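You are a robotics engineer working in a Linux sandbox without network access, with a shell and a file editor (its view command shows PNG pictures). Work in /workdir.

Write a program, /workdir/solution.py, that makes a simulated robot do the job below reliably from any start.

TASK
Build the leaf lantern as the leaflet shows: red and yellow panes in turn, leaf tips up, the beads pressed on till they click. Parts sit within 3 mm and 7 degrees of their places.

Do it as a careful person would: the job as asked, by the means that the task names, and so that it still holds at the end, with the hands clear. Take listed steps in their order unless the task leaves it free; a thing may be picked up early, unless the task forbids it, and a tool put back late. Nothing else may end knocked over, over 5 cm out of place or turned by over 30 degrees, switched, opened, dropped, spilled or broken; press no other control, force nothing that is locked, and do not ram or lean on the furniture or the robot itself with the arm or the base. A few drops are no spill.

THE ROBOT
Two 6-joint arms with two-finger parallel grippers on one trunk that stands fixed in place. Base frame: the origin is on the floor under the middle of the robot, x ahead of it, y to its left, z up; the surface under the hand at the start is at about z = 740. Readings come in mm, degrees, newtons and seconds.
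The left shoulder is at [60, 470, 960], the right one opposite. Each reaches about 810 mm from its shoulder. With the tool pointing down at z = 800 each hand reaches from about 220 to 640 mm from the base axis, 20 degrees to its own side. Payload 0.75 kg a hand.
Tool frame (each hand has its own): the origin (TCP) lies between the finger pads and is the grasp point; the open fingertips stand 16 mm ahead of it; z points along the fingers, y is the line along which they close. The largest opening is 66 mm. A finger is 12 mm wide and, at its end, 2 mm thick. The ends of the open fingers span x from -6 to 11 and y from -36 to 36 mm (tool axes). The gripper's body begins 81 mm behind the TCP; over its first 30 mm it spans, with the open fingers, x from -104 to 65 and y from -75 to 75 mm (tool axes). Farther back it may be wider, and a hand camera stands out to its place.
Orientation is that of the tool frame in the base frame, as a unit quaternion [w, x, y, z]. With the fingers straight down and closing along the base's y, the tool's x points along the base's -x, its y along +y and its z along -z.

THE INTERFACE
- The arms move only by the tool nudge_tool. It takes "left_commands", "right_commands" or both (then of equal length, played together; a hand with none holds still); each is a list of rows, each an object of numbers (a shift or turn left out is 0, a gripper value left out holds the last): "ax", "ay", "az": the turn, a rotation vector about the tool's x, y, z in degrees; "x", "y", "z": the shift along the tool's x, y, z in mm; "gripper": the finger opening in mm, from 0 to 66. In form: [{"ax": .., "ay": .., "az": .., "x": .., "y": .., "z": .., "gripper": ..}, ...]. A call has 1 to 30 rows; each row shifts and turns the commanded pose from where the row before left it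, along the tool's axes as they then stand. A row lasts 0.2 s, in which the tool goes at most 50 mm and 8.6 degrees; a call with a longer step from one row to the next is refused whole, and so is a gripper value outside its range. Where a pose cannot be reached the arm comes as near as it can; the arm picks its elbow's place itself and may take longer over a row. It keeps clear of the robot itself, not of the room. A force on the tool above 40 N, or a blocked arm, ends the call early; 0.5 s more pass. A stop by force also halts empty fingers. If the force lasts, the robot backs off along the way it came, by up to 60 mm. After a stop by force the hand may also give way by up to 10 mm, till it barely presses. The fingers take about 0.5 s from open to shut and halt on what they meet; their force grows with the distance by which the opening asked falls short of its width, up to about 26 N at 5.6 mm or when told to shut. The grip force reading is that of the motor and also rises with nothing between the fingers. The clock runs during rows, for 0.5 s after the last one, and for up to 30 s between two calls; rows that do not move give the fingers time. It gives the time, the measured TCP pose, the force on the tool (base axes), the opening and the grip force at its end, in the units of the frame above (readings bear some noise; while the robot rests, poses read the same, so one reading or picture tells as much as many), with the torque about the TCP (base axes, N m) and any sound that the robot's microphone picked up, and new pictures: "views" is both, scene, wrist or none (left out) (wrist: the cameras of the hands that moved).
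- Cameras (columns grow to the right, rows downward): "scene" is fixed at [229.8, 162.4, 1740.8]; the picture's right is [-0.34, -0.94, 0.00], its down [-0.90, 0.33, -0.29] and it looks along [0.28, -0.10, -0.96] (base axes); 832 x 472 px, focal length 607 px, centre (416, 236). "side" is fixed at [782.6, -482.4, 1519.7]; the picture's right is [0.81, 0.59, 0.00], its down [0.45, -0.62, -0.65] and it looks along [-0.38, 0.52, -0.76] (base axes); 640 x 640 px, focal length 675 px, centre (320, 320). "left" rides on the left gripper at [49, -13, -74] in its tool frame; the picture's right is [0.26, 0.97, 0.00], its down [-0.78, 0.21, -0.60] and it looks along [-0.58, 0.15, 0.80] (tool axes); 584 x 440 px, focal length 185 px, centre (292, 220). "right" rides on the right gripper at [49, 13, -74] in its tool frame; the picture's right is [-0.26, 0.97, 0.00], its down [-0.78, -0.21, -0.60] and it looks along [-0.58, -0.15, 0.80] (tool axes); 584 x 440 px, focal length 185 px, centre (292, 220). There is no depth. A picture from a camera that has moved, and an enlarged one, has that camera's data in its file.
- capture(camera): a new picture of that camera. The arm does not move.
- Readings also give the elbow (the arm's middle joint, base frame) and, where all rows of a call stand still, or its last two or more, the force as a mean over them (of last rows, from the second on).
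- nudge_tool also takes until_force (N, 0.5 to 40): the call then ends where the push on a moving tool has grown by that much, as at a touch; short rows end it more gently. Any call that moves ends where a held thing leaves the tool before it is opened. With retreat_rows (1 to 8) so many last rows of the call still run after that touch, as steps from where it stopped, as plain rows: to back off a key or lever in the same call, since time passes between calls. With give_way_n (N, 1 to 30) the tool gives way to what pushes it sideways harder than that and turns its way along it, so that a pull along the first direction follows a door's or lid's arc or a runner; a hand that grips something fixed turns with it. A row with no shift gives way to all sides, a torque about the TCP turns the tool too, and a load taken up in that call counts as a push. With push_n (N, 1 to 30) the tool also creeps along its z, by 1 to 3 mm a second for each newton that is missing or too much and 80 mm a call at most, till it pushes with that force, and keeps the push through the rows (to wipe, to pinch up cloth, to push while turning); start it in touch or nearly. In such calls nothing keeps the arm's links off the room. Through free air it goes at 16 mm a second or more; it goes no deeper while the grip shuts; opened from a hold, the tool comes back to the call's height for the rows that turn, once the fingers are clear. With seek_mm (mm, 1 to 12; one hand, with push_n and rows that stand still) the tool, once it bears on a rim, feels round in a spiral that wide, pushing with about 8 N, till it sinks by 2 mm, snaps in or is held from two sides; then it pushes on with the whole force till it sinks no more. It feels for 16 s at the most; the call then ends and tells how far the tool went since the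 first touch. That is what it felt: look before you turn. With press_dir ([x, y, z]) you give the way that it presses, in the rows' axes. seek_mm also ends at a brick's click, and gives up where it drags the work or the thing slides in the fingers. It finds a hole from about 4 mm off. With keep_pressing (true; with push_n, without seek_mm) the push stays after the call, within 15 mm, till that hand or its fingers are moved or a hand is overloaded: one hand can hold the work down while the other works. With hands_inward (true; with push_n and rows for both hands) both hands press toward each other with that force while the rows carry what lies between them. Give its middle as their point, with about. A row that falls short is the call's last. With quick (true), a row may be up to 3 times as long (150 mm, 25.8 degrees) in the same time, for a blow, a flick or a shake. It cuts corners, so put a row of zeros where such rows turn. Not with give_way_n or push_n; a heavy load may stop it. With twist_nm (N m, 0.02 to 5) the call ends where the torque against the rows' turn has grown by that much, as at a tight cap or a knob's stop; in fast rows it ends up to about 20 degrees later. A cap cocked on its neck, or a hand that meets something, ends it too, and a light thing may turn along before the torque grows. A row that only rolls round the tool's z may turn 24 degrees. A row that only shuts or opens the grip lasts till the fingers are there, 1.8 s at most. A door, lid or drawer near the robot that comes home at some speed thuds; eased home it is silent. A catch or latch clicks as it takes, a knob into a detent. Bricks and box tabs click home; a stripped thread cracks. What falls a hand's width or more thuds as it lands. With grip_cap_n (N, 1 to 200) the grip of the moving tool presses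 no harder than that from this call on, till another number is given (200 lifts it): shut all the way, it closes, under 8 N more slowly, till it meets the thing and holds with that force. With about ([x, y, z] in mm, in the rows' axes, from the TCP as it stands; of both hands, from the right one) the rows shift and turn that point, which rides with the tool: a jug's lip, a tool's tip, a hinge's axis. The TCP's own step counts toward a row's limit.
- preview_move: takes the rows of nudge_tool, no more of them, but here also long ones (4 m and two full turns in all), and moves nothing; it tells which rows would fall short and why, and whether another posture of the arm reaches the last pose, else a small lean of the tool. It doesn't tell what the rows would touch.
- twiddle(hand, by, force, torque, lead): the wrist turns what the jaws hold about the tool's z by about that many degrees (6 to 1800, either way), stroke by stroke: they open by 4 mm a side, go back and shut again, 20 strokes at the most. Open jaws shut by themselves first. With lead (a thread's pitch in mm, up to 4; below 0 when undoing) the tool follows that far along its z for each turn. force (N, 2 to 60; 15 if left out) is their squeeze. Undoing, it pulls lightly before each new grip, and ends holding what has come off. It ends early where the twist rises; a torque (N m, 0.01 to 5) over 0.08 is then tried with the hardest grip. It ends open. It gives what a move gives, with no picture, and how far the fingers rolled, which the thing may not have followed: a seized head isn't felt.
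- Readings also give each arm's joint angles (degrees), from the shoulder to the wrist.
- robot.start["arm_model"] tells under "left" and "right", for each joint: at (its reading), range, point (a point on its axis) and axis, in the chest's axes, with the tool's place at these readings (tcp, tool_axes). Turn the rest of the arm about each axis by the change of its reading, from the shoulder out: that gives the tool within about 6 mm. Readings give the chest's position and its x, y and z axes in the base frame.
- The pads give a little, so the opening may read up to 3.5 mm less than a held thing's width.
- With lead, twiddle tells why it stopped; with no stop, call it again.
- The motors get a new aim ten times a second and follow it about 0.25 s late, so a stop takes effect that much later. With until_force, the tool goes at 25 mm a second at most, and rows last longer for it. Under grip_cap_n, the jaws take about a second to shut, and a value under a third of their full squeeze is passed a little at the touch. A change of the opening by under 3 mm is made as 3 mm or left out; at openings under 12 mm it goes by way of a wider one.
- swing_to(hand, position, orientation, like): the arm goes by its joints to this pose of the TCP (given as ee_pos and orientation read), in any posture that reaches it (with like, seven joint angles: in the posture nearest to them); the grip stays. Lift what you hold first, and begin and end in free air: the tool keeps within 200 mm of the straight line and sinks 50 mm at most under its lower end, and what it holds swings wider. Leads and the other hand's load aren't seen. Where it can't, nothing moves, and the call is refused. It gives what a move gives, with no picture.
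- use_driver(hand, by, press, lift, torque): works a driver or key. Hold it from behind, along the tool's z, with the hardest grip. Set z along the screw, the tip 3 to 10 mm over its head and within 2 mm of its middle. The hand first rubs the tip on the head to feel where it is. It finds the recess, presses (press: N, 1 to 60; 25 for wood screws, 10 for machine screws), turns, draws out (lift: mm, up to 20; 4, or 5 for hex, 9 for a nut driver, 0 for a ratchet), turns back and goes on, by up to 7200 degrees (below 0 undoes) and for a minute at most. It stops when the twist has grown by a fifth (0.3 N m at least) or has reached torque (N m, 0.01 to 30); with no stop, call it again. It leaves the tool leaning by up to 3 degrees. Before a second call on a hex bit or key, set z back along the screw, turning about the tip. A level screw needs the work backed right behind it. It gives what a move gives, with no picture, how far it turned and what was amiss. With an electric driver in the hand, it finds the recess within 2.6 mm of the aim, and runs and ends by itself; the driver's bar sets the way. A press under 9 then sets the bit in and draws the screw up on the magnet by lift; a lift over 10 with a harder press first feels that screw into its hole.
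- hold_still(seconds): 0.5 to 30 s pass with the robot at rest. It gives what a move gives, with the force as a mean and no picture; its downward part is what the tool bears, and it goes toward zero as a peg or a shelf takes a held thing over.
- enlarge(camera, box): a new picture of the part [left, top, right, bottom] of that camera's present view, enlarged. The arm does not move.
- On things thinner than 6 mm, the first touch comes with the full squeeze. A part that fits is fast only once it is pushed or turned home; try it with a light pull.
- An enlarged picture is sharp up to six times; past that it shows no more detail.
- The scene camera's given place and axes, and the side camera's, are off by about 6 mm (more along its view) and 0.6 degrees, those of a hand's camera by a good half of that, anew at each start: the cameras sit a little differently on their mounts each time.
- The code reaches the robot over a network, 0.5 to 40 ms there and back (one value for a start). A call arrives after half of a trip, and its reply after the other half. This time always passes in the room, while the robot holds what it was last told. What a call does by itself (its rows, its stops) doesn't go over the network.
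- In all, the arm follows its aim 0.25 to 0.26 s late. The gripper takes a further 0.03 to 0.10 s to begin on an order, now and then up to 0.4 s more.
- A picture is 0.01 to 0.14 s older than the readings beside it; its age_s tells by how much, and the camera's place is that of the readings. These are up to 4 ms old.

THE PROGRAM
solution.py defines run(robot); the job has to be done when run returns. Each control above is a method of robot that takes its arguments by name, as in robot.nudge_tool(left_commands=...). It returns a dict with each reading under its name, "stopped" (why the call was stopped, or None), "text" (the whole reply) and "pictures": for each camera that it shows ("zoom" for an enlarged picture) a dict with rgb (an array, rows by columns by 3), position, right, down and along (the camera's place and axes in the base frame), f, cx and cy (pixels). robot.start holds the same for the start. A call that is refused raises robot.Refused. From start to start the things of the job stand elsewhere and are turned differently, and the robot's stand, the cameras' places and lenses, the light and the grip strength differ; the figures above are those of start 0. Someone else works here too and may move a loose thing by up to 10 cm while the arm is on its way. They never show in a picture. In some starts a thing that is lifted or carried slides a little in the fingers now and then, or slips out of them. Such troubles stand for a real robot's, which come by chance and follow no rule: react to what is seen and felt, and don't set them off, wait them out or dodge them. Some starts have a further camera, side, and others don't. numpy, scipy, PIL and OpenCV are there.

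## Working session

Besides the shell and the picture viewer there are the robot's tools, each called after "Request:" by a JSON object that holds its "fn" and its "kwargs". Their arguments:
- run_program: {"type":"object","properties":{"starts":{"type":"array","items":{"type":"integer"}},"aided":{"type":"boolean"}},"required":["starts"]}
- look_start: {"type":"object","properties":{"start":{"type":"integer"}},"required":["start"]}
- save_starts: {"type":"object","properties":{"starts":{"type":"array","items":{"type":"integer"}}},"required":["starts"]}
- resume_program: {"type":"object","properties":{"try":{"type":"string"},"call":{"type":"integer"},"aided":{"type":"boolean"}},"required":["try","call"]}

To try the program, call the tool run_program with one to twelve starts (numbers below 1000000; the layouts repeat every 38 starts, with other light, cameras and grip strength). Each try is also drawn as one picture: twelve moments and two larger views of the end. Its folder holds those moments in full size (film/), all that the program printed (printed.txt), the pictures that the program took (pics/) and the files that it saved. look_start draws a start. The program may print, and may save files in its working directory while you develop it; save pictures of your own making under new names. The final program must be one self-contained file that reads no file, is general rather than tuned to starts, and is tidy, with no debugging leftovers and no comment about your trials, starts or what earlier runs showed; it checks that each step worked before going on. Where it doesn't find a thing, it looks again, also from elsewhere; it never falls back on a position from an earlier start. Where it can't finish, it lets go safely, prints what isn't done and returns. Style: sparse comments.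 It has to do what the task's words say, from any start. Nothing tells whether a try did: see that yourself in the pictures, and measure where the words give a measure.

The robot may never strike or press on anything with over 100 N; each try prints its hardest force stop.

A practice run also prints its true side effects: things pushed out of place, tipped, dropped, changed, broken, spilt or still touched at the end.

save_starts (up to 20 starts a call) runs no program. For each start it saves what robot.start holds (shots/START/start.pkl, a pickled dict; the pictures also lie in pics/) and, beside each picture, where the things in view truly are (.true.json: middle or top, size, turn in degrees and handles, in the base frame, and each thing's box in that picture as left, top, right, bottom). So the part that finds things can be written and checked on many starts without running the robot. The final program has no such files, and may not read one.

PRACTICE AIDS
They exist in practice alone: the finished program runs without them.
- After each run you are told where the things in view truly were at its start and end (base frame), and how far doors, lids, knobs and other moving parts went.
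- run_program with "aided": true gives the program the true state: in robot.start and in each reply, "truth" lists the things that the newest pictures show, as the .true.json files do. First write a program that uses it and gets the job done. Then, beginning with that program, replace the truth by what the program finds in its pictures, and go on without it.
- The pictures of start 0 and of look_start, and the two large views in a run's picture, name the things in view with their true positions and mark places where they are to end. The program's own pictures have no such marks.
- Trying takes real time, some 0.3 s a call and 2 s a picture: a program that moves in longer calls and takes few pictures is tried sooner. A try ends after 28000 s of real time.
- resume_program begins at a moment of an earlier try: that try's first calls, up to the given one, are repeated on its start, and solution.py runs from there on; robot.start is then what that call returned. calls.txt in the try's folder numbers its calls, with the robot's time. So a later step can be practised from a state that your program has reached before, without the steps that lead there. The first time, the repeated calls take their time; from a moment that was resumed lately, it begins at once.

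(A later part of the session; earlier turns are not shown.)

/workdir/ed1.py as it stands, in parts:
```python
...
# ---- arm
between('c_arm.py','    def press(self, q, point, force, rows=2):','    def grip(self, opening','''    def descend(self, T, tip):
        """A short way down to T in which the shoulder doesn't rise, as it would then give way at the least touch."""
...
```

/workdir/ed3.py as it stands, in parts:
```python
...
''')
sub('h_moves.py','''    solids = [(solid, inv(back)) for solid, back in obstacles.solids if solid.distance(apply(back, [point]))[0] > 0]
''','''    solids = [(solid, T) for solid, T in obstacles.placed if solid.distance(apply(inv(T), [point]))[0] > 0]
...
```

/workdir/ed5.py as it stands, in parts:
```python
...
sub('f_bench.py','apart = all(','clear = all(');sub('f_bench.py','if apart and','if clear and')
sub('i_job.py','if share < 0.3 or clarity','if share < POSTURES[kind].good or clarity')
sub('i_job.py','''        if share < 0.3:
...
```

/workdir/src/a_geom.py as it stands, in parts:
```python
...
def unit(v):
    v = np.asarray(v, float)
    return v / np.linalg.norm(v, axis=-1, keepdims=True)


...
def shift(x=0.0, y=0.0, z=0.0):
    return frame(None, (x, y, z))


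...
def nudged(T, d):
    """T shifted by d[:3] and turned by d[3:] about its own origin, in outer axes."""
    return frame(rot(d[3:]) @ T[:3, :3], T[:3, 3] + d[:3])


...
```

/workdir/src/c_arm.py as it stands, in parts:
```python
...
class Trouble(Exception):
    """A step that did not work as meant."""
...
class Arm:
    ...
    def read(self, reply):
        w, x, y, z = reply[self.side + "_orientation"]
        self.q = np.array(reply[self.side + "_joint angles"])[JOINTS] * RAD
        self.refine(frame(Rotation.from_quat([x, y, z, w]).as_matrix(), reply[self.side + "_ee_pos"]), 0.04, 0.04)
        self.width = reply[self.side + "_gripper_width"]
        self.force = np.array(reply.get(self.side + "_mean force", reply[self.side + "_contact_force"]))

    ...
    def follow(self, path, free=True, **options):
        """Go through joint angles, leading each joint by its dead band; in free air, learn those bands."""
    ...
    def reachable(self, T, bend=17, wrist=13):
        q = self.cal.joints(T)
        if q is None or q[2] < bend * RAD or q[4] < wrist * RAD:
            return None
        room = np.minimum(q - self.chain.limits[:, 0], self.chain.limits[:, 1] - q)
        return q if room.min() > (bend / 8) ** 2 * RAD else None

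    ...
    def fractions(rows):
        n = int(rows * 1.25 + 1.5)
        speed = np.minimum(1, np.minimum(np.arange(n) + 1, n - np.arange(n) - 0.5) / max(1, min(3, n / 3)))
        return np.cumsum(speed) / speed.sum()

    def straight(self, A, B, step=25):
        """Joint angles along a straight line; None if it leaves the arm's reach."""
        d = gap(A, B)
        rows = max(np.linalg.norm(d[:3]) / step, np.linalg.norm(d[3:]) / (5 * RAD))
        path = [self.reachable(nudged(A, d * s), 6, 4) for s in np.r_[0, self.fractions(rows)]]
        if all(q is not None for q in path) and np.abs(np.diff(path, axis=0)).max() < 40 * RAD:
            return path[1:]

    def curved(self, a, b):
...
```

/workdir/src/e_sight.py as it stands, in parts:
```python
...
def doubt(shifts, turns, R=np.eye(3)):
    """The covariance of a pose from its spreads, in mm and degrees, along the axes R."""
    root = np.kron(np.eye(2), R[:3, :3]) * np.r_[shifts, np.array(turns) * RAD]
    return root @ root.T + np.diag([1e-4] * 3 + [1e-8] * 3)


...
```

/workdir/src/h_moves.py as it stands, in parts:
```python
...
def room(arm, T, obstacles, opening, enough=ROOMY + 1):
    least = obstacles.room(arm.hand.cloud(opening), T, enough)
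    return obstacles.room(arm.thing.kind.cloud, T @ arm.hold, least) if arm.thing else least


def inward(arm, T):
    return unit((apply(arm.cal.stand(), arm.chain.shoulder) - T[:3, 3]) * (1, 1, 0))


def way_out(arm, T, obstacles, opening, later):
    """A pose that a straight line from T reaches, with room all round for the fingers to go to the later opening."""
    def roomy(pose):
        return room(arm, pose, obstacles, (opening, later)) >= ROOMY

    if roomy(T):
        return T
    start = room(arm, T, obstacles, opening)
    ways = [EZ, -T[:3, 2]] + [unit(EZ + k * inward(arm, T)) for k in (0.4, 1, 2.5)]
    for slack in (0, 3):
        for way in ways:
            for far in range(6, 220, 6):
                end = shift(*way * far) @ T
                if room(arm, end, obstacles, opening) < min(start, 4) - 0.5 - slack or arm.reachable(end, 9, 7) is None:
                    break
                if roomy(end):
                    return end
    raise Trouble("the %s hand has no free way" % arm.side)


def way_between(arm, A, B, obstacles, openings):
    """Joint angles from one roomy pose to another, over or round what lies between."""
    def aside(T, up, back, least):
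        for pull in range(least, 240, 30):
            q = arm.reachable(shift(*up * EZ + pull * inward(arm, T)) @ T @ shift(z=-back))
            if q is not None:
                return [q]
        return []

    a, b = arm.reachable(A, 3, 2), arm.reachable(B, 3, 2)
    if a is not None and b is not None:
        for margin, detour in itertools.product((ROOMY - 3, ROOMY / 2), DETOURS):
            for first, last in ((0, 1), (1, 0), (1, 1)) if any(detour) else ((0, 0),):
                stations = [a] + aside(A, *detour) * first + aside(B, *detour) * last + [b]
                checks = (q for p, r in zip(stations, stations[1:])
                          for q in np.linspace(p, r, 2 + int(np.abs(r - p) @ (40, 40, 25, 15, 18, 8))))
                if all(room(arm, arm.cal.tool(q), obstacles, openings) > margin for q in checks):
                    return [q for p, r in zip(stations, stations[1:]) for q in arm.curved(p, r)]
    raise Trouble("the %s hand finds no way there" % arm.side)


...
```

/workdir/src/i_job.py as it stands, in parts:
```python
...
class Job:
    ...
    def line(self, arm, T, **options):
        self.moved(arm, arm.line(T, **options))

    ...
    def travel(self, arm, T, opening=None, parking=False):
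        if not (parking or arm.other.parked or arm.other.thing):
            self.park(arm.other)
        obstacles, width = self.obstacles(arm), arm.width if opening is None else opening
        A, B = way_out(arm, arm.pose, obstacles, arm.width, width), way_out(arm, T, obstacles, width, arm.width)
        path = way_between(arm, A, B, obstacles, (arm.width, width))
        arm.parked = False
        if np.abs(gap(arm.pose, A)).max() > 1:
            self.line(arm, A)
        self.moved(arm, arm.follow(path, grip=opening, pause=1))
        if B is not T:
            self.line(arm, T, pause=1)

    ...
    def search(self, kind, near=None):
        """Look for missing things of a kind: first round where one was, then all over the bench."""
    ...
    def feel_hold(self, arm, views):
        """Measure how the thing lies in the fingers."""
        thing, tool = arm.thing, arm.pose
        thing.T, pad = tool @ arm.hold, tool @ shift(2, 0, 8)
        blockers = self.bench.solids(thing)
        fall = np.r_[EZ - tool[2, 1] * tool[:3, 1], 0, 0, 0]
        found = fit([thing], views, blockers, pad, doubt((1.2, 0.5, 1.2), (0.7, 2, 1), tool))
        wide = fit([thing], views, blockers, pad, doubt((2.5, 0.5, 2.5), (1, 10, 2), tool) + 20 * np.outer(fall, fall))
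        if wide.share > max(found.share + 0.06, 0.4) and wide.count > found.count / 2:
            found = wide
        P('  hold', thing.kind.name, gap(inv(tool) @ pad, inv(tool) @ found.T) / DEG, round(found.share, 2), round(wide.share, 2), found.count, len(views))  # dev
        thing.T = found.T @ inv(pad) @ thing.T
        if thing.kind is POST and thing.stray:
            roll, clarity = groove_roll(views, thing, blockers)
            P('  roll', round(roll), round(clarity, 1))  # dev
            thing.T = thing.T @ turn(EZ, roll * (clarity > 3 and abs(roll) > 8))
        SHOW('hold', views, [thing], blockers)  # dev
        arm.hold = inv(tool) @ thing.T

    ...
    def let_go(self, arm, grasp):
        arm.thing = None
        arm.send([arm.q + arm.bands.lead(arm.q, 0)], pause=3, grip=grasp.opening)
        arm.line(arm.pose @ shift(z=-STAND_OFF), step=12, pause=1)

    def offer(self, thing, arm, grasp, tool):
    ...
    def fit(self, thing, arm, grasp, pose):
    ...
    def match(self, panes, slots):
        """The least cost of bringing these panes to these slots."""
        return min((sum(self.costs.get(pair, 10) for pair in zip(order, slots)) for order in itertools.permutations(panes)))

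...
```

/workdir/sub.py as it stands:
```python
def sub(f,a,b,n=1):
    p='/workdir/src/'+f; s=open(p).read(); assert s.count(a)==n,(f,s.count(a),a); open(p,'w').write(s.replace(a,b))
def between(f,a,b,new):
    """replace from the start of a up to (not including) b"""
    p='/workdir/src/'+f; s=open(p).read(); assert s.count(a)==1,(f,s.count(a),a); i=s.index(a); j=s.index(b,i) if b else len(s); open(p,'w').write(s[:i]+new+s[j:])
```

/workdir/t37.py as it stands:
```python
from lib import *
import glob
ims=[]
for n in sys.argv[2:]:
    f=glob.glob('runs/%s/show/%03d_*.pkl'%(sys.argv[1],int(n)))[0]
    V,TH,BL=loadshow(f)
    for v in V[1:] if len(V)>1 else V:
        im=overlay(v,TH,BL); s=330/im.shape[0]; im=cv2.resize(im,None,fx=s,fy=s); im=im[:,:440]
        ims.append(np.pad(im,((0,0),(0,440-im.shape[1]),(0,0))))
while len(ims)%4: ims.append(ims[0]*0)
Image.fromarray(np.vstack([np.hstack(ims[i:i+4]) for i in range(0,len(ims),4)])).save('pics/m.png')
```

```bash
cd /workdir; cat > t51.py <<'E'
import glob,re
import numpy as np
def arr(s): return np.array([float(x) for x in re.search(r'\[([^\]]*)\]',s).group(1).split()])
n=0
for f in sorted(glob.glob('runs/03[0-9]*/log.txt')):
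    L=open(f).read().splitlines()
    starts=[i for i,l in enumerate(L) if re.match(r"bead \d from .*\[\('fit'",l)]
    for s in starts:
        e=next((j for j in range(s+1,len(L)) if re.match(r'(bead|click|checkpoint)',L[j])),len(L))
        # the hold right after the take
        k=max(j for j in range(s) if L[j].startswith('  hold bead'))
        holds=[(round(arr(l)[4],1),l.split(']')[1].split()[0]) for l in [L[k]]+L[s:e] if l.startswith('  hold bead')]
        probes=[round(arr(l)[2],1) for l in L[s:e] if l.startswith('  probe')]
        n+=1
        if max(abs(h[0]) for h in holds)>4.5 or len(probes)>2:
            print(f[5:18],re.search(r"'fit', '(.)', \(\(0, 0, 7.9\), 0, (-?\d+)",L[s]).groups(),[(float(a),b) for a,b in holds],[float(p) for p in probes],[l.strip() for l in L[s:e] if 'TROUBLE' in l])
print(n)
E
python3 t51.py | cut -c1-330
```

```text
031_start56/l ('r', '45') [(-0.9, '0.61'), (-0.1, '0.69'), (12.3, '0.59'), (0.0, '0.0'), (0.1, '0.56'), (0.0, '0.0')] [4.4, 3.1] ['TROUBLE the bead does not go in']
035_start153/ ('r', '45') [(0.3, '0.72'), (13.2, '0.48'), (-14.6, '0.69'), (-0.5, '0.71')] [1.6] []
036_start161/ ('r', '0') [(-0.7, '0.45'), (0.2, '0.64'), (0.2, '0.64'), (0.1, '0.67'), (-0.1, '0.66'), (0.1, '0.67'), (-0.0, '0.67'), (0.1, '0.68')] [8.8, 8.4, 3.5] []
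036_start164/ ('r', '-30') [(-0.4, '0.39'), (1.0, '0.79'), (0.3, '0.75'), (0.2, '0.76'), (0.4, '0.72'), (-0.4, '0.73'), (0.3, '0.71'), (0.1, '0.71')] [8.4, 8.1, 0.8] []
036_start169/ ('r', '45') [(-0.2, '0.61'), (0.8, '0.77'), (9.6, '0.61'), (-11.5, '0.74'), (0.5, '0.42'), (0.8, '0.7')] [3.2, 4.4] []
036_start171/ ('r', '45') [(-0.2, '0.59'), (12.0, '0.75'), (-0.5, '0.49'), (0.0, '0.54'), (0.5, '0.54'), (-0.4, '0.52'), (3.5, '0.72')] [8.5, 9.3] ['TROUBLE no straight way for the right arm']
155
```

```bash
cd /workdir; cat src/e_sight.py
```

```text
# ---------------------------------------------------------------- sight

Fit = collections.namedtuple("Fit", "T cov share count")
SCATTER = np.random.default_rng(0).normal(size=(1500, 6))
SLIDES = [0, 0, 31, 0, 0, -31, 0, 5, 0, -5, 0]


def doubt(shifts, turns, R=np.eye(3)):
    """The covariance of a pose from its spreads, in mm and degrees, along the axes R."""
    root = np.kron(np.eye(2), R[:3, :3]) * np.r_[shifts, np.array(turns) * RAD]
    return root @ root.T + np.diag([1e-4] * 3 + [1e-8] * 3)


def free_share(eye, pts, solids, grow):
    """What share of the way from eye to each point is clear of these bodies."""
    share, rays = np.ones(len(pts)), unit(pts - eye)
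    for solid, T in solids:
        to = apply(T, solid.middle) - eye
        near = np.nonzero(to @ to - (rays @ to) ** 2 < (solid.radius + max(grow, 1)) ** 2)[0]
        if len(near):
            share[near] = np.minimum(share[near], solid.blocks(apply(inv(T), eye), apply(inv(T), pts[near]), grow))
    return share


def hidden(eye, pts, solids, grow):
    return free_share(eye, pts, solids, grow) < 1


def outline(view, things, blockers):
    """Points on the things' edges that the view shows: places, normals in the picture, and inner colours."""
    eye, parts = view.T[:3, 3], []
    for thing in things:
        kind, sight = thing.kind, unit(apply(inv(thing.T), eye) - thing.kind.at)
        facing = (kind.face * sight).sum(1)
        rows = (facing > 0) & ((kind.beyond * sight).sum(1) <= kind.gloss * (facing > kind.gloss))
        skyward = kind.gloss and abs(thing.T[2, 0]) > 0.6
        colour = np.where(facing > kind.gloss, "grey" if skyward else kind.colour, "any")
        at = apply(thing.T, kind.at)
        rows = np.nonzero(rows & view.shows(view.project(at)))[0]
        others = blockers + [s for t in things if t is not thing for s in t.solids]
        rows = rows[~hidden(eye, at[rows], thing.solids, -0.3) & ~hidden(eye, at[rows], others, 0.8)]
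        R = thing.T[:3, :3].T
        parts.append((at[rows], kind.along[rows] @ R, kind.inward[rows] @ R, colour[rows]))
    at, along, inward, colour = map(np.concatenate, zip(*parts))
    px = view.project(at)
    normal = unit((view.project(at + along * 0.1) - px) @ [[0, 1], [-1, 0]] + 1e-12)
    normal *= np.where(((view.project(at + inward * 0.1) - px) * normal).sum(1) > 0, -1, 1)[:, None]
    return at, normal, colour


def crossings(view, px, normal, colour, reach):
    """Along each normal, the likeliest places where its colour ends, and how likely they are."""
    steps = np.arange(-reach - 3, reach + 4)
    rgb = view.colours(px[:, None] + steps[:, None] * normal[:, None])
    member = np.zeros(rgb.shape[:2])
    for name in set(colour):
        member[colour == name] = view.tint(name, rgb[colour == name])
    rgb = rgb.astype(np.float32)
    slope = np.linalg.norm(rgb[:, 2:] - rgb[:, :-2], axis=2)[:, 1:-1]
    before, here, after = slope[:, :-2], slope[:, 1:-1], slope[:, 2:]
    inner = np.maximum.reduce([member[:, :-6], member[:, 1:-5], member[:, 2:-4]])
    outer = np.minimum(member[:, 6:], member[:, 5:-1])
    contrast = here / (rgb[:, 3:-3].mean(2) + 30)
    worth = (here >= before) * (here > after) * soft(contrast, 0.04, 0.2) * inner * (1 - 0.7 * outer)
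    place = steps[3:-3] + np.clip((after - before) / (4 * here - 2 * before - 2 * after + 1e-6), -1, 1)
    best = np.argsort(-worth * (1 - 0.4 * np.abs(steps[3:-3]) / reach), 1)[:, :4]
    return np.take_along_axis(place, best, 1), np.take_along_axis(worth, best, 1)


def evidence(views, things, blockers, centre, search):
    """For each edge point: its shift by a change of pose, the crossings near it, and their noise, in pixels."""
    parts = []
    for view in views:
        at, normal, colour = outline(view, things, blockers)
        if len(at):
            p = view.local(at)
            grad = np.c_[normal, -(normal * p[:, :2]).sum(1) / p[:, 2]] * view.f / p[:, 2:] @ view.T[:3, :3].T
            J = np.c_[grad, np.cross(at - centre, grad)]
            noise = np.hypot(0.45, 0.18 * np.linalg.norm(grad, axis=1))
            reach = int(min(np.max(2.5 * np.sqrt(((J @ search) * J).sum(1)) + 3 * noise) + 2, 90))
            parts.append((J, *crossings(view, view.project(at), normal, colour, reach), noise))
    return [np.concatenate(p) for p in zip(*parts)]


def fit(things, views, blockers, F, prior, rounds=3):
    """Move the things as one with the frame F, to where their outlines lie on the pictures' edges."""
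    T, search, hold = F, prior, np.linalg.inv(prior)
    for n in range(rounds):
        moved = [Thing(t.kind, T @ inv(F) @ t.T) for t in things]
        found = evidence(views, moved, blockers, T[:3, 3], search)
        if not found or len(found[0]) < 8:
            return Fit(F, prior, 0.0, 0)
        J, place, worth, noise = found
        spread, gone = np.sqrt(((J @ search) * J).sum(1)), gap(F, T)
        step, rows, fineness = np.zeros(7), np.arange(len(J)), 0.3
        if np.median(spread / noise) > 3:
            some = rows[::1 + len(rows) // 160]
            for scale, fineness in ((1.2, 0.3), (0.35, 0.12)):
                trials = step[:6] + scale * SCATTER @ np.linalg.cholesky(search).T
                e = (place[some] - (trials @ J[some].T)[..., None]) / np.hypot(fineness * spread, 2 * noise)[some, None]
                score = (worth[some] / (1 + e * e)).max(2).mean(1)
                step[:6] = trials[np.argmax(score - 0.004 * (((trials + gone) @ hold) * (trials + gone)).sum(1))]
        # The seventh unknown is how much larger than life blur and glare make things look.
        A = np.c_[J, np.ones(len(J))]
        for share in np.array([1, 1, 0.6, 0.6, 0.3, 0.3, 0, 0, 0]) * fineness:
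            width = np.hypot(share * spread, 2 * noise)
            e = place - (A @ step)[:, None]
            weight = worth / (1 + (e / width[:, None]) ** 2) ** 2
            e, weight = e[rows, weight.argmax(1)], weight.max(1)
            w = weight / width ** 2
            H = (A.T * w) @ A + block_diag(hold, 4)
            step += np.linalg.solve(H, (A.T * w) @ e - np.r_[hold @ (gone + step[:6]), 4 * step[6]])
        T, cov = nudged(T, step[:6]), np.linalg.inv(H)[:6, :6]
        search = cov + prior * 0.03 / (n + 1) ** 2
    return Fit(T, cov, float(np.minimum(weight * 2, 1).mean()), len(J))


def mosaic(views, colour, z, xs, ys, known=()):
    """How much each place of a level has a colour, over the views that show it."""
    pts = np.stack([*np.meshgrid(xs, ys, indexing="ij"), np.full((len(xs), len(ys)), float(z))], -1)
    total, seen = np.zeros(pts.shape[:2]), np.zeros(pts.shape[:2])
    for view in views:
        px, covered = view.project(pts), np.zeros(view.size[::-1], np.uint8)
        for solid, T in known:
            corners = apply(T, solid.points)
            if view.local(corners)[:, 2].min() > 5:
                cv2.fillConvexPoly(covered, cv2.convexHull(view.project(corners).round().astype(np.int32)), 1)
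        cell = np.clip(px, 0, view.size - 1).astype(int)
        free = view.shows(px) & (cv2.dilate(covered, np.ones((3, 3), np.uint8))[cell[..., 1], cell[..., 0]] == 0)
        weight = free * np.minimum(1, 220 / np.linalg.norm(pts - view.T[:3, 3], axis=-1)) ** 3
        total += weight * view.tint(colour, view.colours(px))
        seen += weight
    return total / (seen + 0.05)


def peaks(score, xs, ys, apart, floor, most):
    score, found = score.copy(), []
    while score.max() > floor and len(found) < most:
        i, j = np.unravel_index(score.argmax(), score.shape)
        found.append((xs[i], ys[j]))
        score[np.hypot(*np.meshgrid(xs - xs[i], ys - ys[j], indexing="ij")) < apart] = 0
    return found


class Haze:
    """How much points in space have a colour in all the views, but for what the known things hide or account for."""

    def __init__(self, views, colour, solids, alike):
        self.layers = []
        for view in views:
            depth = view.depths(solids, 1.5) * view.free * (view.depths(alike, 2.5) == HORIZON)
            depth = np.kron(depth, np.ones((4, 4)))[:view.size[1], :view.size[0]]
            depth[[0, -1]] = depth[:, [0, -1]] = 0
            self.layers.append((view, depth, np.log(1 + 9 * view.tint(colour, view.smooth))))

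    def __call__(self, pts):
        total, seen, flat = 0, 0, pts.reshape(-1, 3)
        for view, depth, level in self.layers:
            p = view.local(flat)
            far = np.maximum(p[:, 2], 1e-3)
            u, v = (np.clip(view.f * p[:, k] / far + view.c[k] + 0.5, 0, view.size[k] - 1).astype(int) for k in (0, 1))
            weight = (far < depth[v, u]) * np.minimum(1, 220 / far) ** 3
            total, seen = total + weight * level[v, u], seen + weight
        return ((np.exp(total / (seen + 0.15)) - 1) / 9 * soft(seen, 0.6, 1.6)).reshape(pts.shape[:-1])


def seek(score, point):
    """The pose near a point, turned any way, that scores highest; by breeding from the best, with slides and flips."""
    random, poses = np.random.default_rng(0), np.tile(shift(*point), (4000, 1, 1))
    poses[:, :3, :3] = Rotation.from_quat(random.normal(size=(len(poses), 4))).as_matrix()
    for spread in 0.77 ** np.arange(13):
        steps = spread * random.random((len(poses), 1)) * random.normal(size=(len(poses), 6))
        poses[:, :3, 3] += 15 * steps[:, :3] + poses[:, :3, 2] * np.resize(SLIDES, len(poses))[:, None]
        poses[:, :3, :3] = Rotation.from_rotvec(0.5 * steps[:, 3:]).as_matrix() @ poses[:, :3, :3]
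        poses[1::7, :3, 1:3] *= -1
        poses = poses[np.argsort(-score(poses))[:int(15 + 100 * spread)].repeat(15)]
    return poses[0]
```

```bash
cd /workdir; python3 t37.py 036_start171 228 230 232 240
```

```text
(no output)
```

View /workdir/pics/m.png

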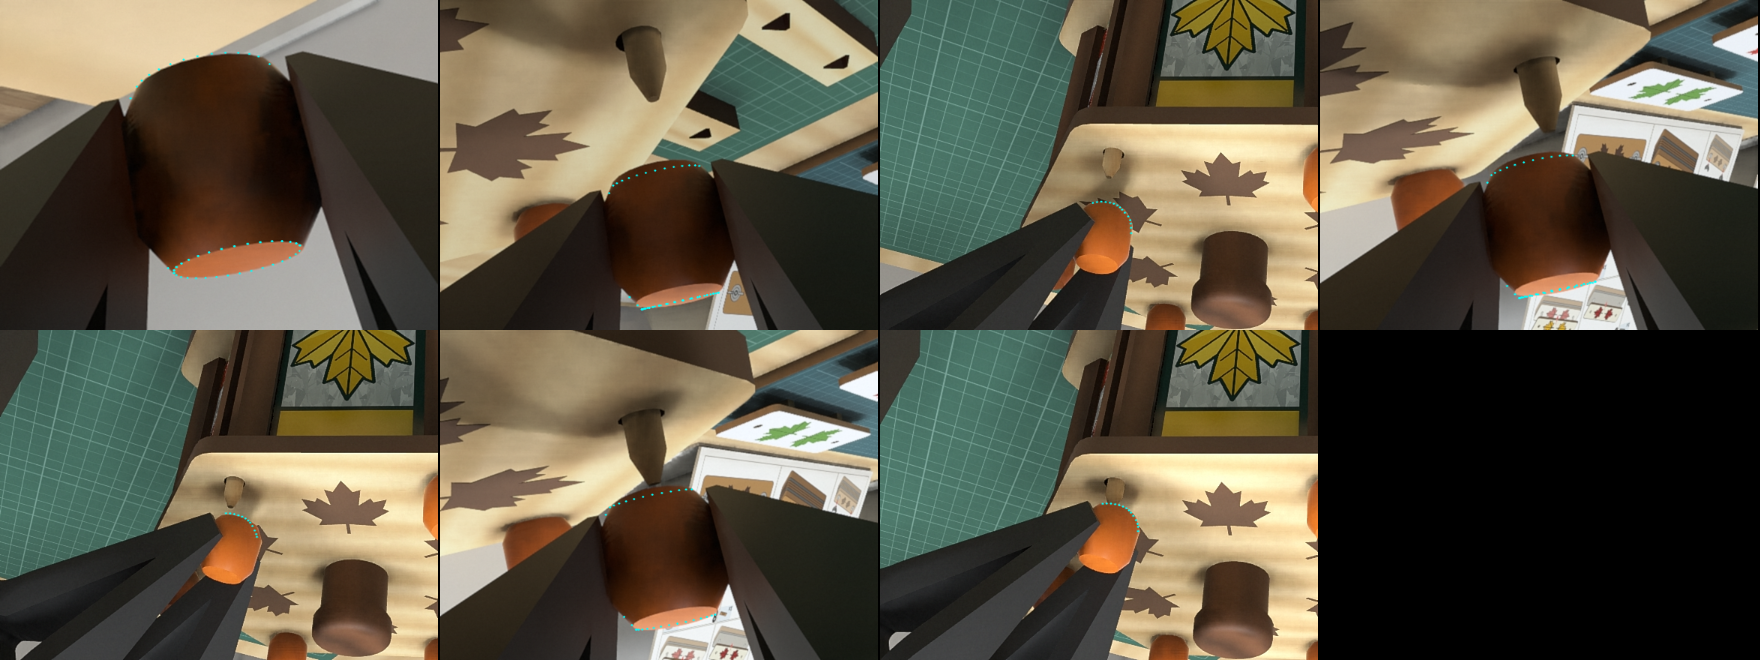

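```bash
cd /workdir; cat > ed6.py <<'E'
from sub import *
sub('i_job.py','''        wide = fit([thing], views, blockers, pad, doubt((2.5, 0.5, 2.5), (1, 10, 2), tool) + 20 * np.outer(fall, fall))
''','''        swing = 2 if thing.kind is BEAD and not thing.stray else 10
        wide = fit([thing], views, blockers, pad, doubt((2.5, 0.5, 2.5), (1, swing, 2), tool) + 20 * np.outer(fall, fall))
''')
sub('c_arm.py','''        path = [self.reachable(nudged(A, d * s), 6, 4) for s in np.r_[0, self.fractions(rows)]]
        if all(q is not None for q in path) and np.abs(np.diff(path, axis=0)).max() < 40 * RAD:
            return path[1:]
''','''        path = [self.reachable(nudged(A, d * s), 1, 0) for s in np.r_[0, self.fractions(rows)]]
        if all(q is not None for q in path + [self.reachable(B, 6, 4)]) and np.abs(np.diff(path, axis=0)).max() < 40 * RAD:
            return path[1:]
''')
between('h_moves.py','def way_out(','def way_between(','''def way_out(arm, T, obstacles, opening, later, slacks):
    """A pose that a straight line from T reaches, with room all round for the fingers to go to the later opening."""
    def roomy(pose):
        return room(arm, pose, obstacles, (opening, later)) >= ROOMY

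    if roomy(T):
        return T
    start = room(arm, T, obstacles, opening)
    ways = [EZ, -T[:3, 2]] + [unit(EZ + k * inward(arm, T)) for k in (0.4, 1, 2.5)]
    for slack, way in itertools.product(slacks, ways):
        for far in range(6, 220, 6):
            end = shift(*way * far) @ T
            if room(arm, end, obstacles, opening) < min(start, 4) - 0.5 - slack or arm.reachable(end, 1, 0) is None:
                break
            if roomy(end) and arm.reachable(end, 9, 7) is not None and arm.straight(T, end):
                return end
    raise Trouble("the %s hand has no free way" % arm.side)


''')
sub('i_job.py','''        A, B = way_out(arm, arm.pose, obstacles, arm.width, width), way_out(arm, T, obstacles, width, arm.width)
''','''        A = way_out(arm, arm.pose, obstacles, arm.width, width, (0, 3, 6, 12))
        B = way_out(arm, T, obstacles, width, arm.width, (0, 3))
''')
E
python3 ed6.py; cat sub.py; grep -n 'def way_out' -A22 src/h_moves.py | head -40; cat build.py
```

```text
def sub(f,a,b,n=1):
    p='/workdir/src/'+f; s=open(p).read(); assert s.count(a)==n,(f,s.count(a),a); open(p,'w').write(s.replace(a,b))
def between(f,a,b,new):
    """replace from the start of a up to (not including) b"""
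    p='/workdir/src/'+f; s=open(p).read(); assert s.count(a)==1,(f,s.count(a),a); i=s.index(a); j=s.index(b,i) if b else len(s); open(p,'w').write(s[:i]+new+s[j:])
20:def way_out(arm, T, obstacles, opening, later, slacks):
21-    """A pose that a straight line from T reaches, with room all round for the fingers to go to the later opening."""
22-    def roomy(pose):
23-        return room(arm, pose, obstacles, (opening, later)) >= ROOMY
24-
25-    if roomy(T):
26-        return T
27-    start = room(arm, T, obstacles, opening)
28-    ways = [EZ, -T[:3, 2]] + [unit(EZ + k * inward(arm, T)) for k in (0.4, 1, 2.5)]
29-    for slack, way in itertools.product(slacks, ways):
30-        for far in range(6, 220, 6):
31-            end = shift(*way * far) @ T
32-            if room(arm, end, obstacles, opening) < min(start, 4) - 0.5 - slack or arm.reachable(end, 1, 0) is None:
33-                break
34-            if roomy(end) and arm.reachable(end, 9, 7) is not None and arm.straight(T, end):
35-                return end
36-    raise Trouble("the %s hand has no free way" % arm.side)
37-
38-
39-def way_between(arm, A, B, obstacles, openings):
40-    """Joint angles from one roomy pose to another, over or round what lies between."""
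41-    def aside(T, up, back, least):
42-        for pull in range(least, 240, 30):
import glob,sys,re,shutil,os
mode=sys.argv[1] if len(sys.argv)>1 else ''
if mode in('dev','resume'):
    s="import sys; sys.path.insert(0,'/workdir')\nfrom lib import *\n"+open('src/z_main.py').read()
    if mode=='resume':
        opts=[(a.split('@',2)+['pass'])[:3] for a in sys.argv[2:]]
        s=s.replace('robot = Counted(robot)','robot, job, o = pick(robot, %r)'%opts).replace('    job = Job(robot)\n','').replace('job.survey()','exec(o[2], globals(), locals())')
    s=s.replace('def run(robot):','def run0(robot):')+"""
def run(robot):
    import traceback
    try: run0(robot)
    except Exception: P(traceback.format_exc()); print('CRASH',traceback.format_exc()[-300:])
"""
else:
    s=''.join(l for f in sorted(glob.glob('src/[a-z]_*.py')) for l in open(f) if not l.rstrip().endswith('# dev'))
open('solution.py','w').write(s); compile(s,'solution.py','exec'); print(len(s.splitlines()),'lines')
```

```bash
cd /workdir; python3 - <<'E'
from sub import *
sub('h_moves.py','a, b = arm.reachable(A, 3, 2), arm.reachable(B, 3, 2)','a, b = arm.reachable(A, 1, 0), arm.reachable(B, 3, 2)')
E
ctx(){ f=runs/$1/log.txt; n=$(grep -n "$2" $f | head -1 | cut -d: -f1); echo "=== $1"; sed -n "$((n-$3)),$((n+$4))p" $f | grep -v '^    #\|^   T ' | cut -c1-260; }
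ctx 036_start163 'no straight' 14 10; ctx 036_start164 "robot's body" 10 26; ctx 036_start165 SHORT 12 8; ctx 036_start169 SHORT 16 10
```

```text
=== 036_start163
  lantern [-0.03  0.04  0.16 -0.01  0.    0.01] 0.59 900 True
  hold roof [-0.01 -0.04 -0.08 -0.22 -0.71 -0.01] 0.85 0.85 189 2
  hover [-0.15 -0.26 17.79  0.01 -0.49 -0.02] 0.7
  probe [ 0.68 -1.41  6.06  0.16 -0.11  0.04] [ 0.1 -1.5  0.4]
  lantern [ 0.6  -0.22  0.08  0.01  0.03  0.05] 0.61 694 True
  hold roof [-0.05 -0.03 -0.17 -0.01  0.01 -0.04] 0.82 0.82 158 2
  seen [ 0.47 -1.96  5.87  0.05 -0.19  0.04]
  home [ 1.06 -2.84  5.21 -0.21 -0.32  0.01] [ 7.  -6.5  0.7] 0
  TROUBLE no straight way for the left arm
checkpoint 688 trouble cpu 141 {'swi': (2, 0.38), 'nud': (428, 1.36), 'cap': (137, 0.62), 'enl': (121, 0.52)}
checkpoint 688 roof 0 cpu 141 {'swi': (2, 0.38), 'nud': (428, 1.36), 'cap': (137, 0.62), 'enl': (121, 0.52)}
bead 5 from [325.14 -59.71  -0.  ] 2.5 [('take', 'l', ((0, 0, 7.9), 0, 15, (2.5, 12.5)), 0), ('fit', 'l', ((0, 0, 7.9), 0, 15, (2.5, 12.5)), 0)]
  examine [325.23 -59.67   7.9 ] 0 0.6 0.5
bead 5 from [325.23 -59.67   0.  ] 2.5 [('take', 'l', ((0, 0, 7.9), 0, 15, (2.5, 12.5)), 0), ('fit', 'l', ((0, 0, 7.9), 0, 15, (2.5, 12.5)), 0)]
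  locate bead [ 0.08 -0.1   0.01 -0.23 -0.38  0.16] 0.58 200 True
  locate bead [ 0.04  0.16 -0.02 -0.02 -0.4   0.04] 0.61 192 True
=== 036_start164
bead 1 from [ 286.95 -330.89   21.24] 15.2 [('rest', 'r', ((0, 0, 7.9), 0, 150, (2.5, 12.5)), 1), ('take', 'r', ((0, 0, 7.9), 0, -45, (2.5, 12.5)), 0), ('fit', 'r', ((0, 0, 7.9), 0, -45, (2.5, 12.5)), 0)]
  hold bead [ 0.08 -0.02 -0.12  0.   -0.15  0.02] 0.39 0.37 119 2
bead 1 from [ 277.01 -273.09    7.8 ] 7.0 [('take', 'r', ((0, 0, 7.9), 0, -45, (2.5, 12.5)), 0), ('fit', 'r', ((0, 0, 7.9), 0, -45, (2.5, 12.5)), 0)]
  examine [ 275.68 -265.14    7.9 ] 90 0.74 0.24
bead 1 from [ 279.68 -271.95    7.9 ] 7.3 [('take', 'r', ((0, 0, 7.9), 0, -45, (2.5, 12.5)), 0), ('fit', 'r', ((0, 0, 7.9), 0, -45, (2.5, 12.5)), 0)]
  locate bead [-0.29  0.56 -0.15  0.32  0.19  0.29] 0.59 212 True
  !! None right hand out of reach, approached as far as the arm can: row 1 (row 1: the arm would meet the robot's body; short by 4.0 mm and 0.0 degrees)
  TROUBLE the right arm was stopped
checkpoint 1045 trouble cpu 285 {'swi': (5, 0.46), 'nud': (643, 1.6), 'cap': (211, 0.65), 'enl': (186, 0.56)}
bead 1 from [ 279.39 -271.39    7.75] 9.3 [('take', 'r', ((0, 0, 7.9), 0, -45, (2.5, 12.5)), 0), ('fit', 'r', ((0, 0, 7.9), 0, -45, (2.5, 12.5)), 0)]
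  locate bead [ 0.12 -0.25 -0.07  0.27  0.14 -0.07] 0.6 212 True
  !! None right hand out of reach, approached as far as the arm can: row 1 (row 1: the arm would meet the robot's body; short by 6.0 mm and 0.0 degrees)
  TROUBLE the right arm was stopped
checkpoint 1052 trouble cpu 288 {'swi': (6, 0.46), 'nud': (647, 1.6), 'cap': (212, 0.65), 'enl': (187, 0.56)}
bead 1 from [ 279.51 -271.64    7.67] 14.0 [('take', 'r', ((0, 0, 7.9), 0, 90, (2.5, 12.5)), 0), ('rest', 'r', ((0, 0, 7.9), 0, 90, (2.5, 12.5)), 0), ('take', 'r', ((0, 0, 7.9), 0, -30, (2.5, 12.5)), 0), ('fit', 'r', ((0, 0, 7.9), 0, -30, (2.5, 12.5)), 0)]
  locate bead [-0.03 -0.43 -0.05  0.12  0.03 -0.14] 0.75 176 True
  locate bead [ 0.07 -0.05 -0.02  0.05 -0.02 -0.03] 0.72 176 True
  grip right 14.3 0.82 [-0.53  0.47  0.31  0.04 -0.24  0.15]
  draw [ 0.78 -0.62 -7.8  -0.14  0.13  0.07] 0
  draw [ 0.93 -0.34 -0.74  0.04 -0.28  0.17] 0
  hold bead [-1.31 -0.02 -1.65 -0.02 -0.    0.43] 0.51 0.39 94 2
bead 1 from [ 281.48 -271.7    23.45] 12.9 [('rest', 'r', ((0, 0, 7.9), 0, 90, (2.5, 12.5)), 1), ('take', 'r', ((0, 0, 7.9), 0, -30, (2.5, 12.5)), 0), ('fit', 'r', ((0, 0, 7.9), 0, -30, (2.5, 12.5)), 0)]
  hold bead [ 0.24  0.1  -0.41 -0.02 -0.36  0.44] 0.62 0.64 95 2
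bead 1 from [ 267.7  -264.36    7.8 ] 6.5 [('take', 'r', ((0, 0, 7.9), 0, -30, (2.5, 12.5)), 0), ('fit', 'r', ((0, 0, 7.9), 0, -30, (2.5, 12.5)), 0)]
  examine [ 274.89 -266.77    7.9 ] 90 0.65 0.04
=== 036_start165
tea light 0 from [ 330.7 -180.8    0. ] 1.2 [('take', 'r', ((0, 0, 13), 0, 0, (3, 12)), 0), ('fit', 'r', ((0, 0, 13), 0, 0, (3, 12)), 0)]
  locate tea light [-0.46  0.48  0.14  0.29 -0.34 -0.05] 0.94 96 True
  locate tea light [ 0.21  0.1   0.17  0.28 -0.43 -0.09] 0.96 96 True
  grip right 35.9 0.53 [ 0.23 -0.07  0.53  0.06 -0.09  0.1 ]
  draw [ 0.62  0.36 -8.29  0.09 -0.18  0.06] 0
  draw [ 0.37  0.18 -2.41  0.08 -0.2   0.02] 0
  hold tea light [ 0.92  0.49 -0.76 -0.2  -0.55  0.  ] 0.92 0.93 66 2
tea light 0 from [ 330.61 -180.48   13.44] 1.1 [('fit', 'r', ((0, 0, 13), 0, 0, (3, 12)), 1)]
  SHORT [ -4.    -2.56 -20.37  -1.33   1.19   0.43]
  TROUBLE the right arm was stopped
checkpoint 67 trouble cpu 28 {'swi': (3, 0.73), 'nud': (37, 1.82), 'cap': (23, 0.77), 'enl': (4, 0.49)}
tea light 0 from [415.61  -3.14  30.87] 3.1 [('fit', 'r', ((0, 0, 13), 0, 0, (3, 12)), 1)]
  lantern [-0.06 -0.16  0.02  0.    0.    0.05] 1.0 100 True
  hold tea light [-0.1  -0.08  0.   -0.   -0.08 -0.01] 0.44 0.44 66 2
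=== 036_start169
  hold bead [ 0.2  -0.18 -0.16  0.13 -0.15 -0.01] 0.57 0.57 66 2
bead 1 from [323.14  15.72   0.  ] 0.8 [('take', 'l', ((0, 0, 7.9), 0, 0, (2.5, 12.5)), 0), ('fit', 'l', ((0, 0, 7.9), 0, 0, (2.5, 12.5)), 0)]
  examine [323.45  15.31   7.9 ] 0 0.63 0.47
bead 1 from [323.45  15.31   0.  ] 0.8 [('take', 'l', ((0, 0, 7.9), 0, 0, (2.5, 12.5)), 0), ('fit', 'l', ((0, 0, 7.9), 0, 0, (2.5, 12.5)), 0)]
  locate bead [-0.02 -0.11  0.03 -0.31 -0.38  1.04] 0.57 212 True
  locate bead [ 0.02 -0.05  0.01 -0.21 -0.27 -0.17] 0.48 212 True
  grip left 13.9 0.57 [-0.35  0.01 -0.55  0.18 -0.45 -0.  ]
  draw [-0.06 -0.65 -7.77 -0.17 -0.05 -0.1 ] 0
  draw [ 0.29  0.46 -1.5   0.09 -0.1  -0.26] 0
  hold bead [-0.56  0.13 -0.35 -0.05 -0.64  0.01] 0.58 0.58 40 2
bead 1 from [324.34  15.8   14.23] 0.7 [('fit', 'l', ((0, 0, 7.9), 0, 0, (2.5, 12.5)), 1)]
  SHORT [ 3.13 -0.39 18.04 -0.99 -1.33  0.23]
  TROUBLE the left arm was stopped
checkpoint 967 trouble cpu 233 {'swi': (3, 0.53), 'nud': (584, 1.58), 'cap': (198, 0.63), 'enl': (182, 0.53)}
bead 1 from [472.39 162.68 168.  ] 2.7 [('fit', 'l', ((0, 0, 7.9), 0, 0, (2.5, 12.5)), 1)]
  lantern [ 0.04 -0.01  0.08 -0.   -0.    0.05] 0.73 178 True
  hold bead [ 0.02 -0.03 -0.02  0.05  0.38  0.02] 0.67 0.67 43 2
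  lantern [ 0.12 -0.05  0.06 -0.   -0.    0.06] 0.73 169 True
```

```bash
cd /workdir; python3 - <<'E'
from sub import *
sub('i_job.py','''        arm.line(arm.pose @ shift(z=-STAND_OFF), step=12, pause=1)
''','''        for back in (STAND_OFF, 30, 15):
            if path := arm.straight(arm.pose, arm.pose @ shift(z=-back), 12):
                arm.follow(path, pause=1)
                break
''')
E
cat src/a_geom.py src/d_shapes.py
```

```text
import collections
import copy
import functools
import heapq
import itertools
import math

import cv2
import numpy as np
from scipy import ndimage
from scipy.linalg import block_diag
from scipy.spatial import ConvexHull, cKDTree
from scipy.spatial.transform import Rotation

cv2.setNumThreads(1)
RAD = math.pi / 180
EX, EY, EZ = np.eye(3)


# ---------------------------------------------------------------- geometry

def unit(v):
    v = np.asarray(v, float)
    return v / np.linalg.norm(v, axis=-1, keepdims=True)


def rot(vec):
    return cv2.Rodrigues(np.asarray(vec, float).reshape(3, 1))[0]


def rotvec(R):
    return Rotation.from_matrix(R[:3, :3]).as_rotvec()


def frame(R=None, p=(0, 0, 0)):
    T = np.eye(4)
    if R is not None:
        T[:3, :3] = R
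    T[:3, 3] = p
    return T


def shift(x=0.0, y=0.0, z=0.0):
    return frame(None, (x, y, z))


def turn(axis, degrees):
    return frame(rot(np.asarray(axis, float) * degrees * RAD))


def raised(T, dz):
    return shift(z=dz) @ T


def inv(T):
    R = T[:3, :3].T
    return frame(R, -R @ T[:3, 3])


def apply(T, pts):
    return np.asarray(pts, float) @ T[:3, :3].T + T[:3, 3]


def nudged(T, d):
    """T shifted by d[:3] and turned by d[3:] about its own origin, in outer axes."""
    return frame(rot(d[3:]) @ T[:3, :3], T[:3, 3] + d[:3])


def gap(A, B):
    """The d for which nudged(A, d) is B."""
    return np.r_[B[:3, 3] - A[:3, 3], rotvec(B[:3, :3] @ A[:3, :3].T)]


def heading(T):
    return math.degrees(math.atan2(T[1, 0], T[0, 0]))


def lean(T):
    return math.degrees(math.acos(min(1.0, max(-1.0, T[2, 2]))))


def wrap(a, period=360.0):
    return (a + period / 2) % period - period / 2


def upright(p, yaw=0.0):
    return shift(*p) @ turn(EZ, yaw)


def ring(radius, z=0.0, n=6, phase=0.0):
    a = (phase + np.arange(n) * 360.0 / n) * RAD
    return np.c_[radius * np.cos(a), radius * np.sin(a), np.full(n, float(z))]


# ---------------------------------------------------------------- shapes

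def block(xs, ys, zs):
    return np.array(list(itertools.product(xs, ys, zs)), float)


def lathe(profile, n=20, phase=0.0):
    return np.concatenate([ring(r, z, n, phase) for r, z in profile])


def stack(outline, *levels):
    return np.concatenate([np.c_[outline[:, :2], np.full(len(outline), z)] for z in levels])


def triangle(side, corner, z=0.0):
    """A triangle with cut corners, one of them toward +x; the arguments are distances from its middle."""
    half = (2 * side - corner) / math.sqrt(3)
    return np.concatenate([apply(turn(EZ, a), [[corner, -half, z], [corner, half, z]]) for a in (0, 120, 240)])


def hexagon(flat, corner, z=0.0):
    """A hexagon with blunt corners toward multiples of 60 degrees."""
    half = 2 * flat - math.sqrt(3) * corner
    return np.concatenate([apply(turn(EZ, a), [[corner, -half, z], [corner, half, z]]) for a in range(0, 360, 60)])


class Solid:
    """A convex body. Its colour is one name, or a pair for its level faces and its sides."""

    def __init__(self, pts, colour=None):
        hull = ConvexHull(pts)
        first, face = np.unique(np.round(hull.equations, 3) + 0.0, axis=0, return_index=True, return_inverse=True)[1:]
        self.planes, self.points, face = hull.equations[first], pts[hull.vertices], face.ravel()
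        self.middle = (self.points.min(0) + self.points.max(0)) / 2
        self.radius = np.linalg.norm(self.points - self.middle, axis=1).max()
        level, side = colour if isinstance(colour, tuple) else (colour, colour)
        self.colours = [level if abs(n) > 0.99 else side for n in self.planes[:, 2]]
        self.edges = [(*pts[np.delete(hull.simplices[i], k)], face[i], face[j])
                      for i, around in enumerate(hull.neighbors) for k, j in enumerate(around) if face[i] != face[j]]
        self.facets = pts[hull.simplices]

    def distance(self, pts):
        return (self.planes[:, :3] @ pts.T + self.planes[:, 3:]).max(0)

    def blocks(self, eye, pts, grow):
        """At what share of the way from eye to each point the body, grown by so much, is met; 1 if it isn't."""
        rate = (pts - eye) @ self.planes[:, :3].T
        at = (grow - self.planes[:, :3] @ eye - self.planes[:, 3]) / np.where(np.abs(rate) < 1e-9, 1e-9, rate)
        entry = np.maximum(np.where(rate < 0, at, 0).max(1), 0)
        return np.where(entry < np.minimum(np.where(rate < 0, 1, at).min(1), 1), entry, 1)

    def skin(self, pitch):
        """Points all over its surface."""
        pts = [self.points]
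        for a, b, c in self.facets:
            n = int(max(np.linalg.norm(d) for d in (a - b, b - c, c - a)) / pitch * 1.5) + 1
            i, j = np.nonzero(np.add.outer(np.arange(n + 1), np.arange(n + 1)) <= n)
            pts.append(a + np.outer(i / n, b - a) + np.outer(j / n, c - a))
        pts = np.concatenate(pts)
        free, tree, kept = np.ones(len(pts), bool), cKDTree(pts), []
        for i in np.argsort(-(np.abs(pts @ self.planes[:, :3].T + self.planes[:, 3]) < 0.01).sum(1), kind="stable"):
            if free[i]:
                kept.append(i)
                free[tree.query_ball_point(pts[i], pitch * 0.8)] = False
        return pts[kept]


class Cloud:
    """Surface points, each with the clearance that it needs beyond the margin asked for."""

    def __init__(self, pts, need=0.0):
        self.pts, self.need, self.tree = pts, need, cKDTree(pts)


class Obstacles:
    def __init__(self, solids):
        self.placed, self.solids = solids, [(solid, inv(T)) for solid, T in solids]
        self.centres = np.array([apply(T, solid.middle) for solid, T in solids])
        self.radii = np.array([solid.radius for solid, _ in solids])

    def room(self, cloud, T, enough=30.0):
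        least, gaps = enough, cloud.tree.query(apply(inv(T), self.centres))[0] - self.radii
        for i in np.argsort(gaps):
            if gaps[i] - 4 > least or least < -3:
                break
            solid, back = self.solids[i]
            least = min(least, (solid.distance(apply(back @ T, cloud.pts)) - cloud.need).min())
        return least


class Kind:
    """A kind of thing: convex bodies, and samples along the outlines of its patches of colour.

    Faces that are seen at a slant whose sine is under gloss mirror their surroundings; turned up, they look grey.
    """

    def __init__(self, name, solids, marks=(), pitch=3.0, skip=None, gloss=0.0, least=1):
        self.name, self.solids, self.gloss = name, solids, gloss
        self.points = np.concatenate([s.points for s in solids])
        self.middle = (self.points.min(0) + self.points.max(0)) / 2
        self.radius = np.linalg.norm(self.points - self.middle, axis=1).max()
        self.cloud = Cloud(np.concatenate([s.skin(8) for s in solids]))
        rows = []

        def add(a, b, inward, face, beyond, colour, pitch):
            n = max(int(np.linalg.norm(b - a) / pitch) + 1, least)
            for at in a + np.outer((np.arange(n) + 0.5) / n, b - a):
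                if not (skip and skip(at)):
                    rows.append((at, unit(b - a), inward, face, beyond, colour))

        for s in solids:
            for a, b, f, g in s.edges:
                face, other = s.planes[f, :3], s.planes[g, :3]
                if s.colours[f]:
                    inward = unit(face * (face @ other) - other)
                    add(a, b, inward, face, other * (s.colours[f] == s.colours[g]), s.colours[f], pitch)
        for loop, face, colour in marks:
            for a, b in zip(loop, np.roll(loop, 1, 0)):
                out = unit(np.cross(b - a, face))
                add(a, b, out * np.sign(out @ (a - loop.mean(0))), face, np.zeros(3), colour, pitch * 0.7)
        if rows:
            self.at, self.along, self.inward, self.face, self.beyond, self.colour = map(np.array, zip(*rows))


PIN_RING, BASE_TOP, RECESS = 62.0, 29.0, 4.0
TENON, POST_TOP, PIN_TOP, ROOF_THICK = 12.0, 102.0, 117.0, 6.0
PANE_WIDE, PANE_HIGH, BEAD_HIGH, TABLE = 54.0, 88.0, 15.8, -9.0
SPOKES = [turn(EZ, 60 * k) @ shift(PIN_RING) for k in range(6)]


def in_groove(p):
    radius, off = np.hypot(p[0], p[1]), wrap(math.degrees(math.atan2(p[1], p[0])) - 60, 120)
    return radius > 7 and abs(off) < 22 or radius < 7 and abs(p[2] - TENON) < 0.1


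BASE = Kind("base", [Solid(stack(hexagon(71.0, 80.6), 0, BASE_TOP), ("wood", None))],
            [(apply(S @ turn(EZ, 180), triangle(4.15, 6.7, BASE_TOP)), EZ, "wood") for S in SPOKES], 6,
            skip=lambda p: p[2] < 1 or np.hypot(p[0], p[1]) > 79.5)
ROOF = Kind("roof", [Solid(stack(hexagon(67.4, 76.8), 0, ROOF_THICK), ("wood", None)),
                     Solid(lathe([(11, 6), (11, 21)]), "brown"),
                     Solid(lathe([(11, 21), (13, 24), (13, 29), (11, 31)]), "brown")],
            [(apply(S, ring(2.9, z, 8)), n, "wood") for S in SPOKES for z, n in ((0, -EZ), (ROOF_THICK, EZ))], 6,
            skip=lambda p: np.hypot(p[0], p[1]) > 75.5 or abs(p[2] - 21) < 0.1)
LIGHT = Kind("tea light", [Solid(lathe([(19, 0), (19, 17)], 24), ("white", None)),
                           Solid(lathe([(3, 17), (5, 25), (0.8, 38)], 8))])
POST = Kind("post", [Solid(lathe([(9.24, TENON), (9.24, POST_TOP)], 6, 30), "brown"),
                     Solid(np.r_[triangle(2.8, 4.55), stack(triangle(4.0, 6.5), 2.5, TENON)], "brown"),
                     Solid(lathe([(2.5, POST_TOP), (2.5, PIN_TOP - 4), (0.8, PIN_TOP)], 12), "wood")],
            [(apply(turn(EZ, a), [(3.6, -1.85, POST_TOP), (9, -1.85, POST_TOP), (9, 1.85, POST_TOP), (3.6, 1.85, POST_TOP)]),
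              EZ, "brown") for a in (60, 180, 300)], skip=in_groove)
PANE = Kind("pane", [Solid(np.r_[block((-0.8, 0.8), (-25.5, 25.5), (0,)),
                                 block((-1.5, 1.5), (-27, 27), (2.5, PANE_HIGH))], "black")],
            [(np.array([[x, -20, 7], [x, 20, 7], [x, 20, 81], [x, -20, 81]]), EX * np.sign(x), "black") for x in (-1.5, 1.5)],
            4, gloss=0.35, least=5)
BEAD = Kind("bead", [Solid(lathe([(6, 0), (7.85, 3), (7.85, 12), (5.45, BEAD_HIGH)], 16), ("any", "rust"))], pitch=2.0)
RACK = Kind("rack", [Solid(block((-28, 28), (-17, 17), (0, 13)))])
STAND = Kind("stand", [Solid(block((-7, 7), (-21, 21), (0, 13)))])
FOREARM = Kind("forearm", [Solid(lathe([(50, -45), (50, 320)], 8))])
TRUNK = [Solid(block((-200, x), (-650, 650), (600, z))) for x, z in ((185, 795), (140, 848))] + [
    Solid(lathe([(75, 800), (75, 1050)], 8) + (60, y, 0)) for y in (-470, 470)]


class Thing:
    """A thing in its pose T. Once fitted it has a slot, and it is fast unless it has yet to click.

    sunk is how deep it sticks in the lantern short of a slot. A stray thing may lie any way up; it is sure once
    that has been looked at.
    """

    def __init__(self, kind, T, colour=None, stray=False):
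        self.kind, self.T, self.origin, self.colour = kind, T, T, colour
        self.slot, self.fast, self.sunk = None, True, 0.0
        self.stray = stray or kind is BEAD
        self.sure = not self.stray

    @property
    def middle(self):
        return apply(self.T, self.kind.middle)

    @property
    def solids(self):
        return [(solid, self.T) for solid in self.kind.solids]


def jaw(*sections):
    return np.concatenate([block((x0, x1), (y0, y1), (z,)) for x0, x1, y0, y1, z in sections])


class Hand:
    """The gripper's bodies in the tool's frame."""

    TIP, WAIST, HEEL = (-2.7, 7, 0, 2, 16), (-21, 18.5, 1, 21, -32), (-29, 29, 2, 27, -46)
    FINGER = Solid(jaw(TIP, HEEL, (-24, 24, 2, 27, -72)))
    FINGER_SEEN = [Solid(jaw(TIP, WAIST)), Solid(jaw(WAIST, HEEL, (-29, 29, 2, 27, -56), (-22, 22, 2, 27, -72)))]
    FINGER_SKIN = FINGER.skin(5)

    def __init__(self, side):
        y = -14 if side == "left" else 14
        self.body = [Solid(b) for b in (
            block((-23, 23), (-76, 76), (-100, -72)), block((-38, 30), (-28, 28), (-135, -78)),
            np.array([(x, w, z) for w in (-24, 24) for x, z in ((-36, -112), (-62, -106), (-98, -90), (-108, -94),
                                                                (-119, -122), (-80, -141), (-36, -134))], float),
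            lathe([(42, -135), (45, -225)], 8),
            np.r_[block((22,), (y - 4, y + 4), (-86, -78)), block((44, 64), (y - 12, y + 12), (-91, -72)), [[57, y, -68]]])]
        self.body_skin, self.clouds = np.concatenate([s.skin(11) for s in self.body]), {}

    @staticmethod
    def sides(opening):
        return [frame(np.diag([1.0, s, 1]), (0, s * opening / 2, 0)) for s in (-1, 1)]

    def cloud(self, openings):
        """The hand's skin at one opening, or at all between two."""
        least, most = key = round(np.min(openings)), round(np.max(openings))
        if key not in self.clouds:
            sides = [S for opening in np.linspace(least, most, math.ceil((most - least) / 25) + 1) for S in self.sides(opening)]
            pts = np.concatenate([apply(S, self.FINGER_SKIN) for S in sides] + [self.body_skin])
            self.clouds[key] = Cloud(pts, np.clip(-pts[:, 2] / 20, 0, 4))
        return self.clouds[key]

    def solids(self, T, opening):
        return [(self.FINGER, T @ S) for S in self.sides(opening)] + [(s, T) for s in self.body]

    def seen_solids(self, T, opening):
        return [(s, T @ S) for S in self.sides(opening) for s in self.FINGER_SEEN] + [(self.body[0], T)]
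```

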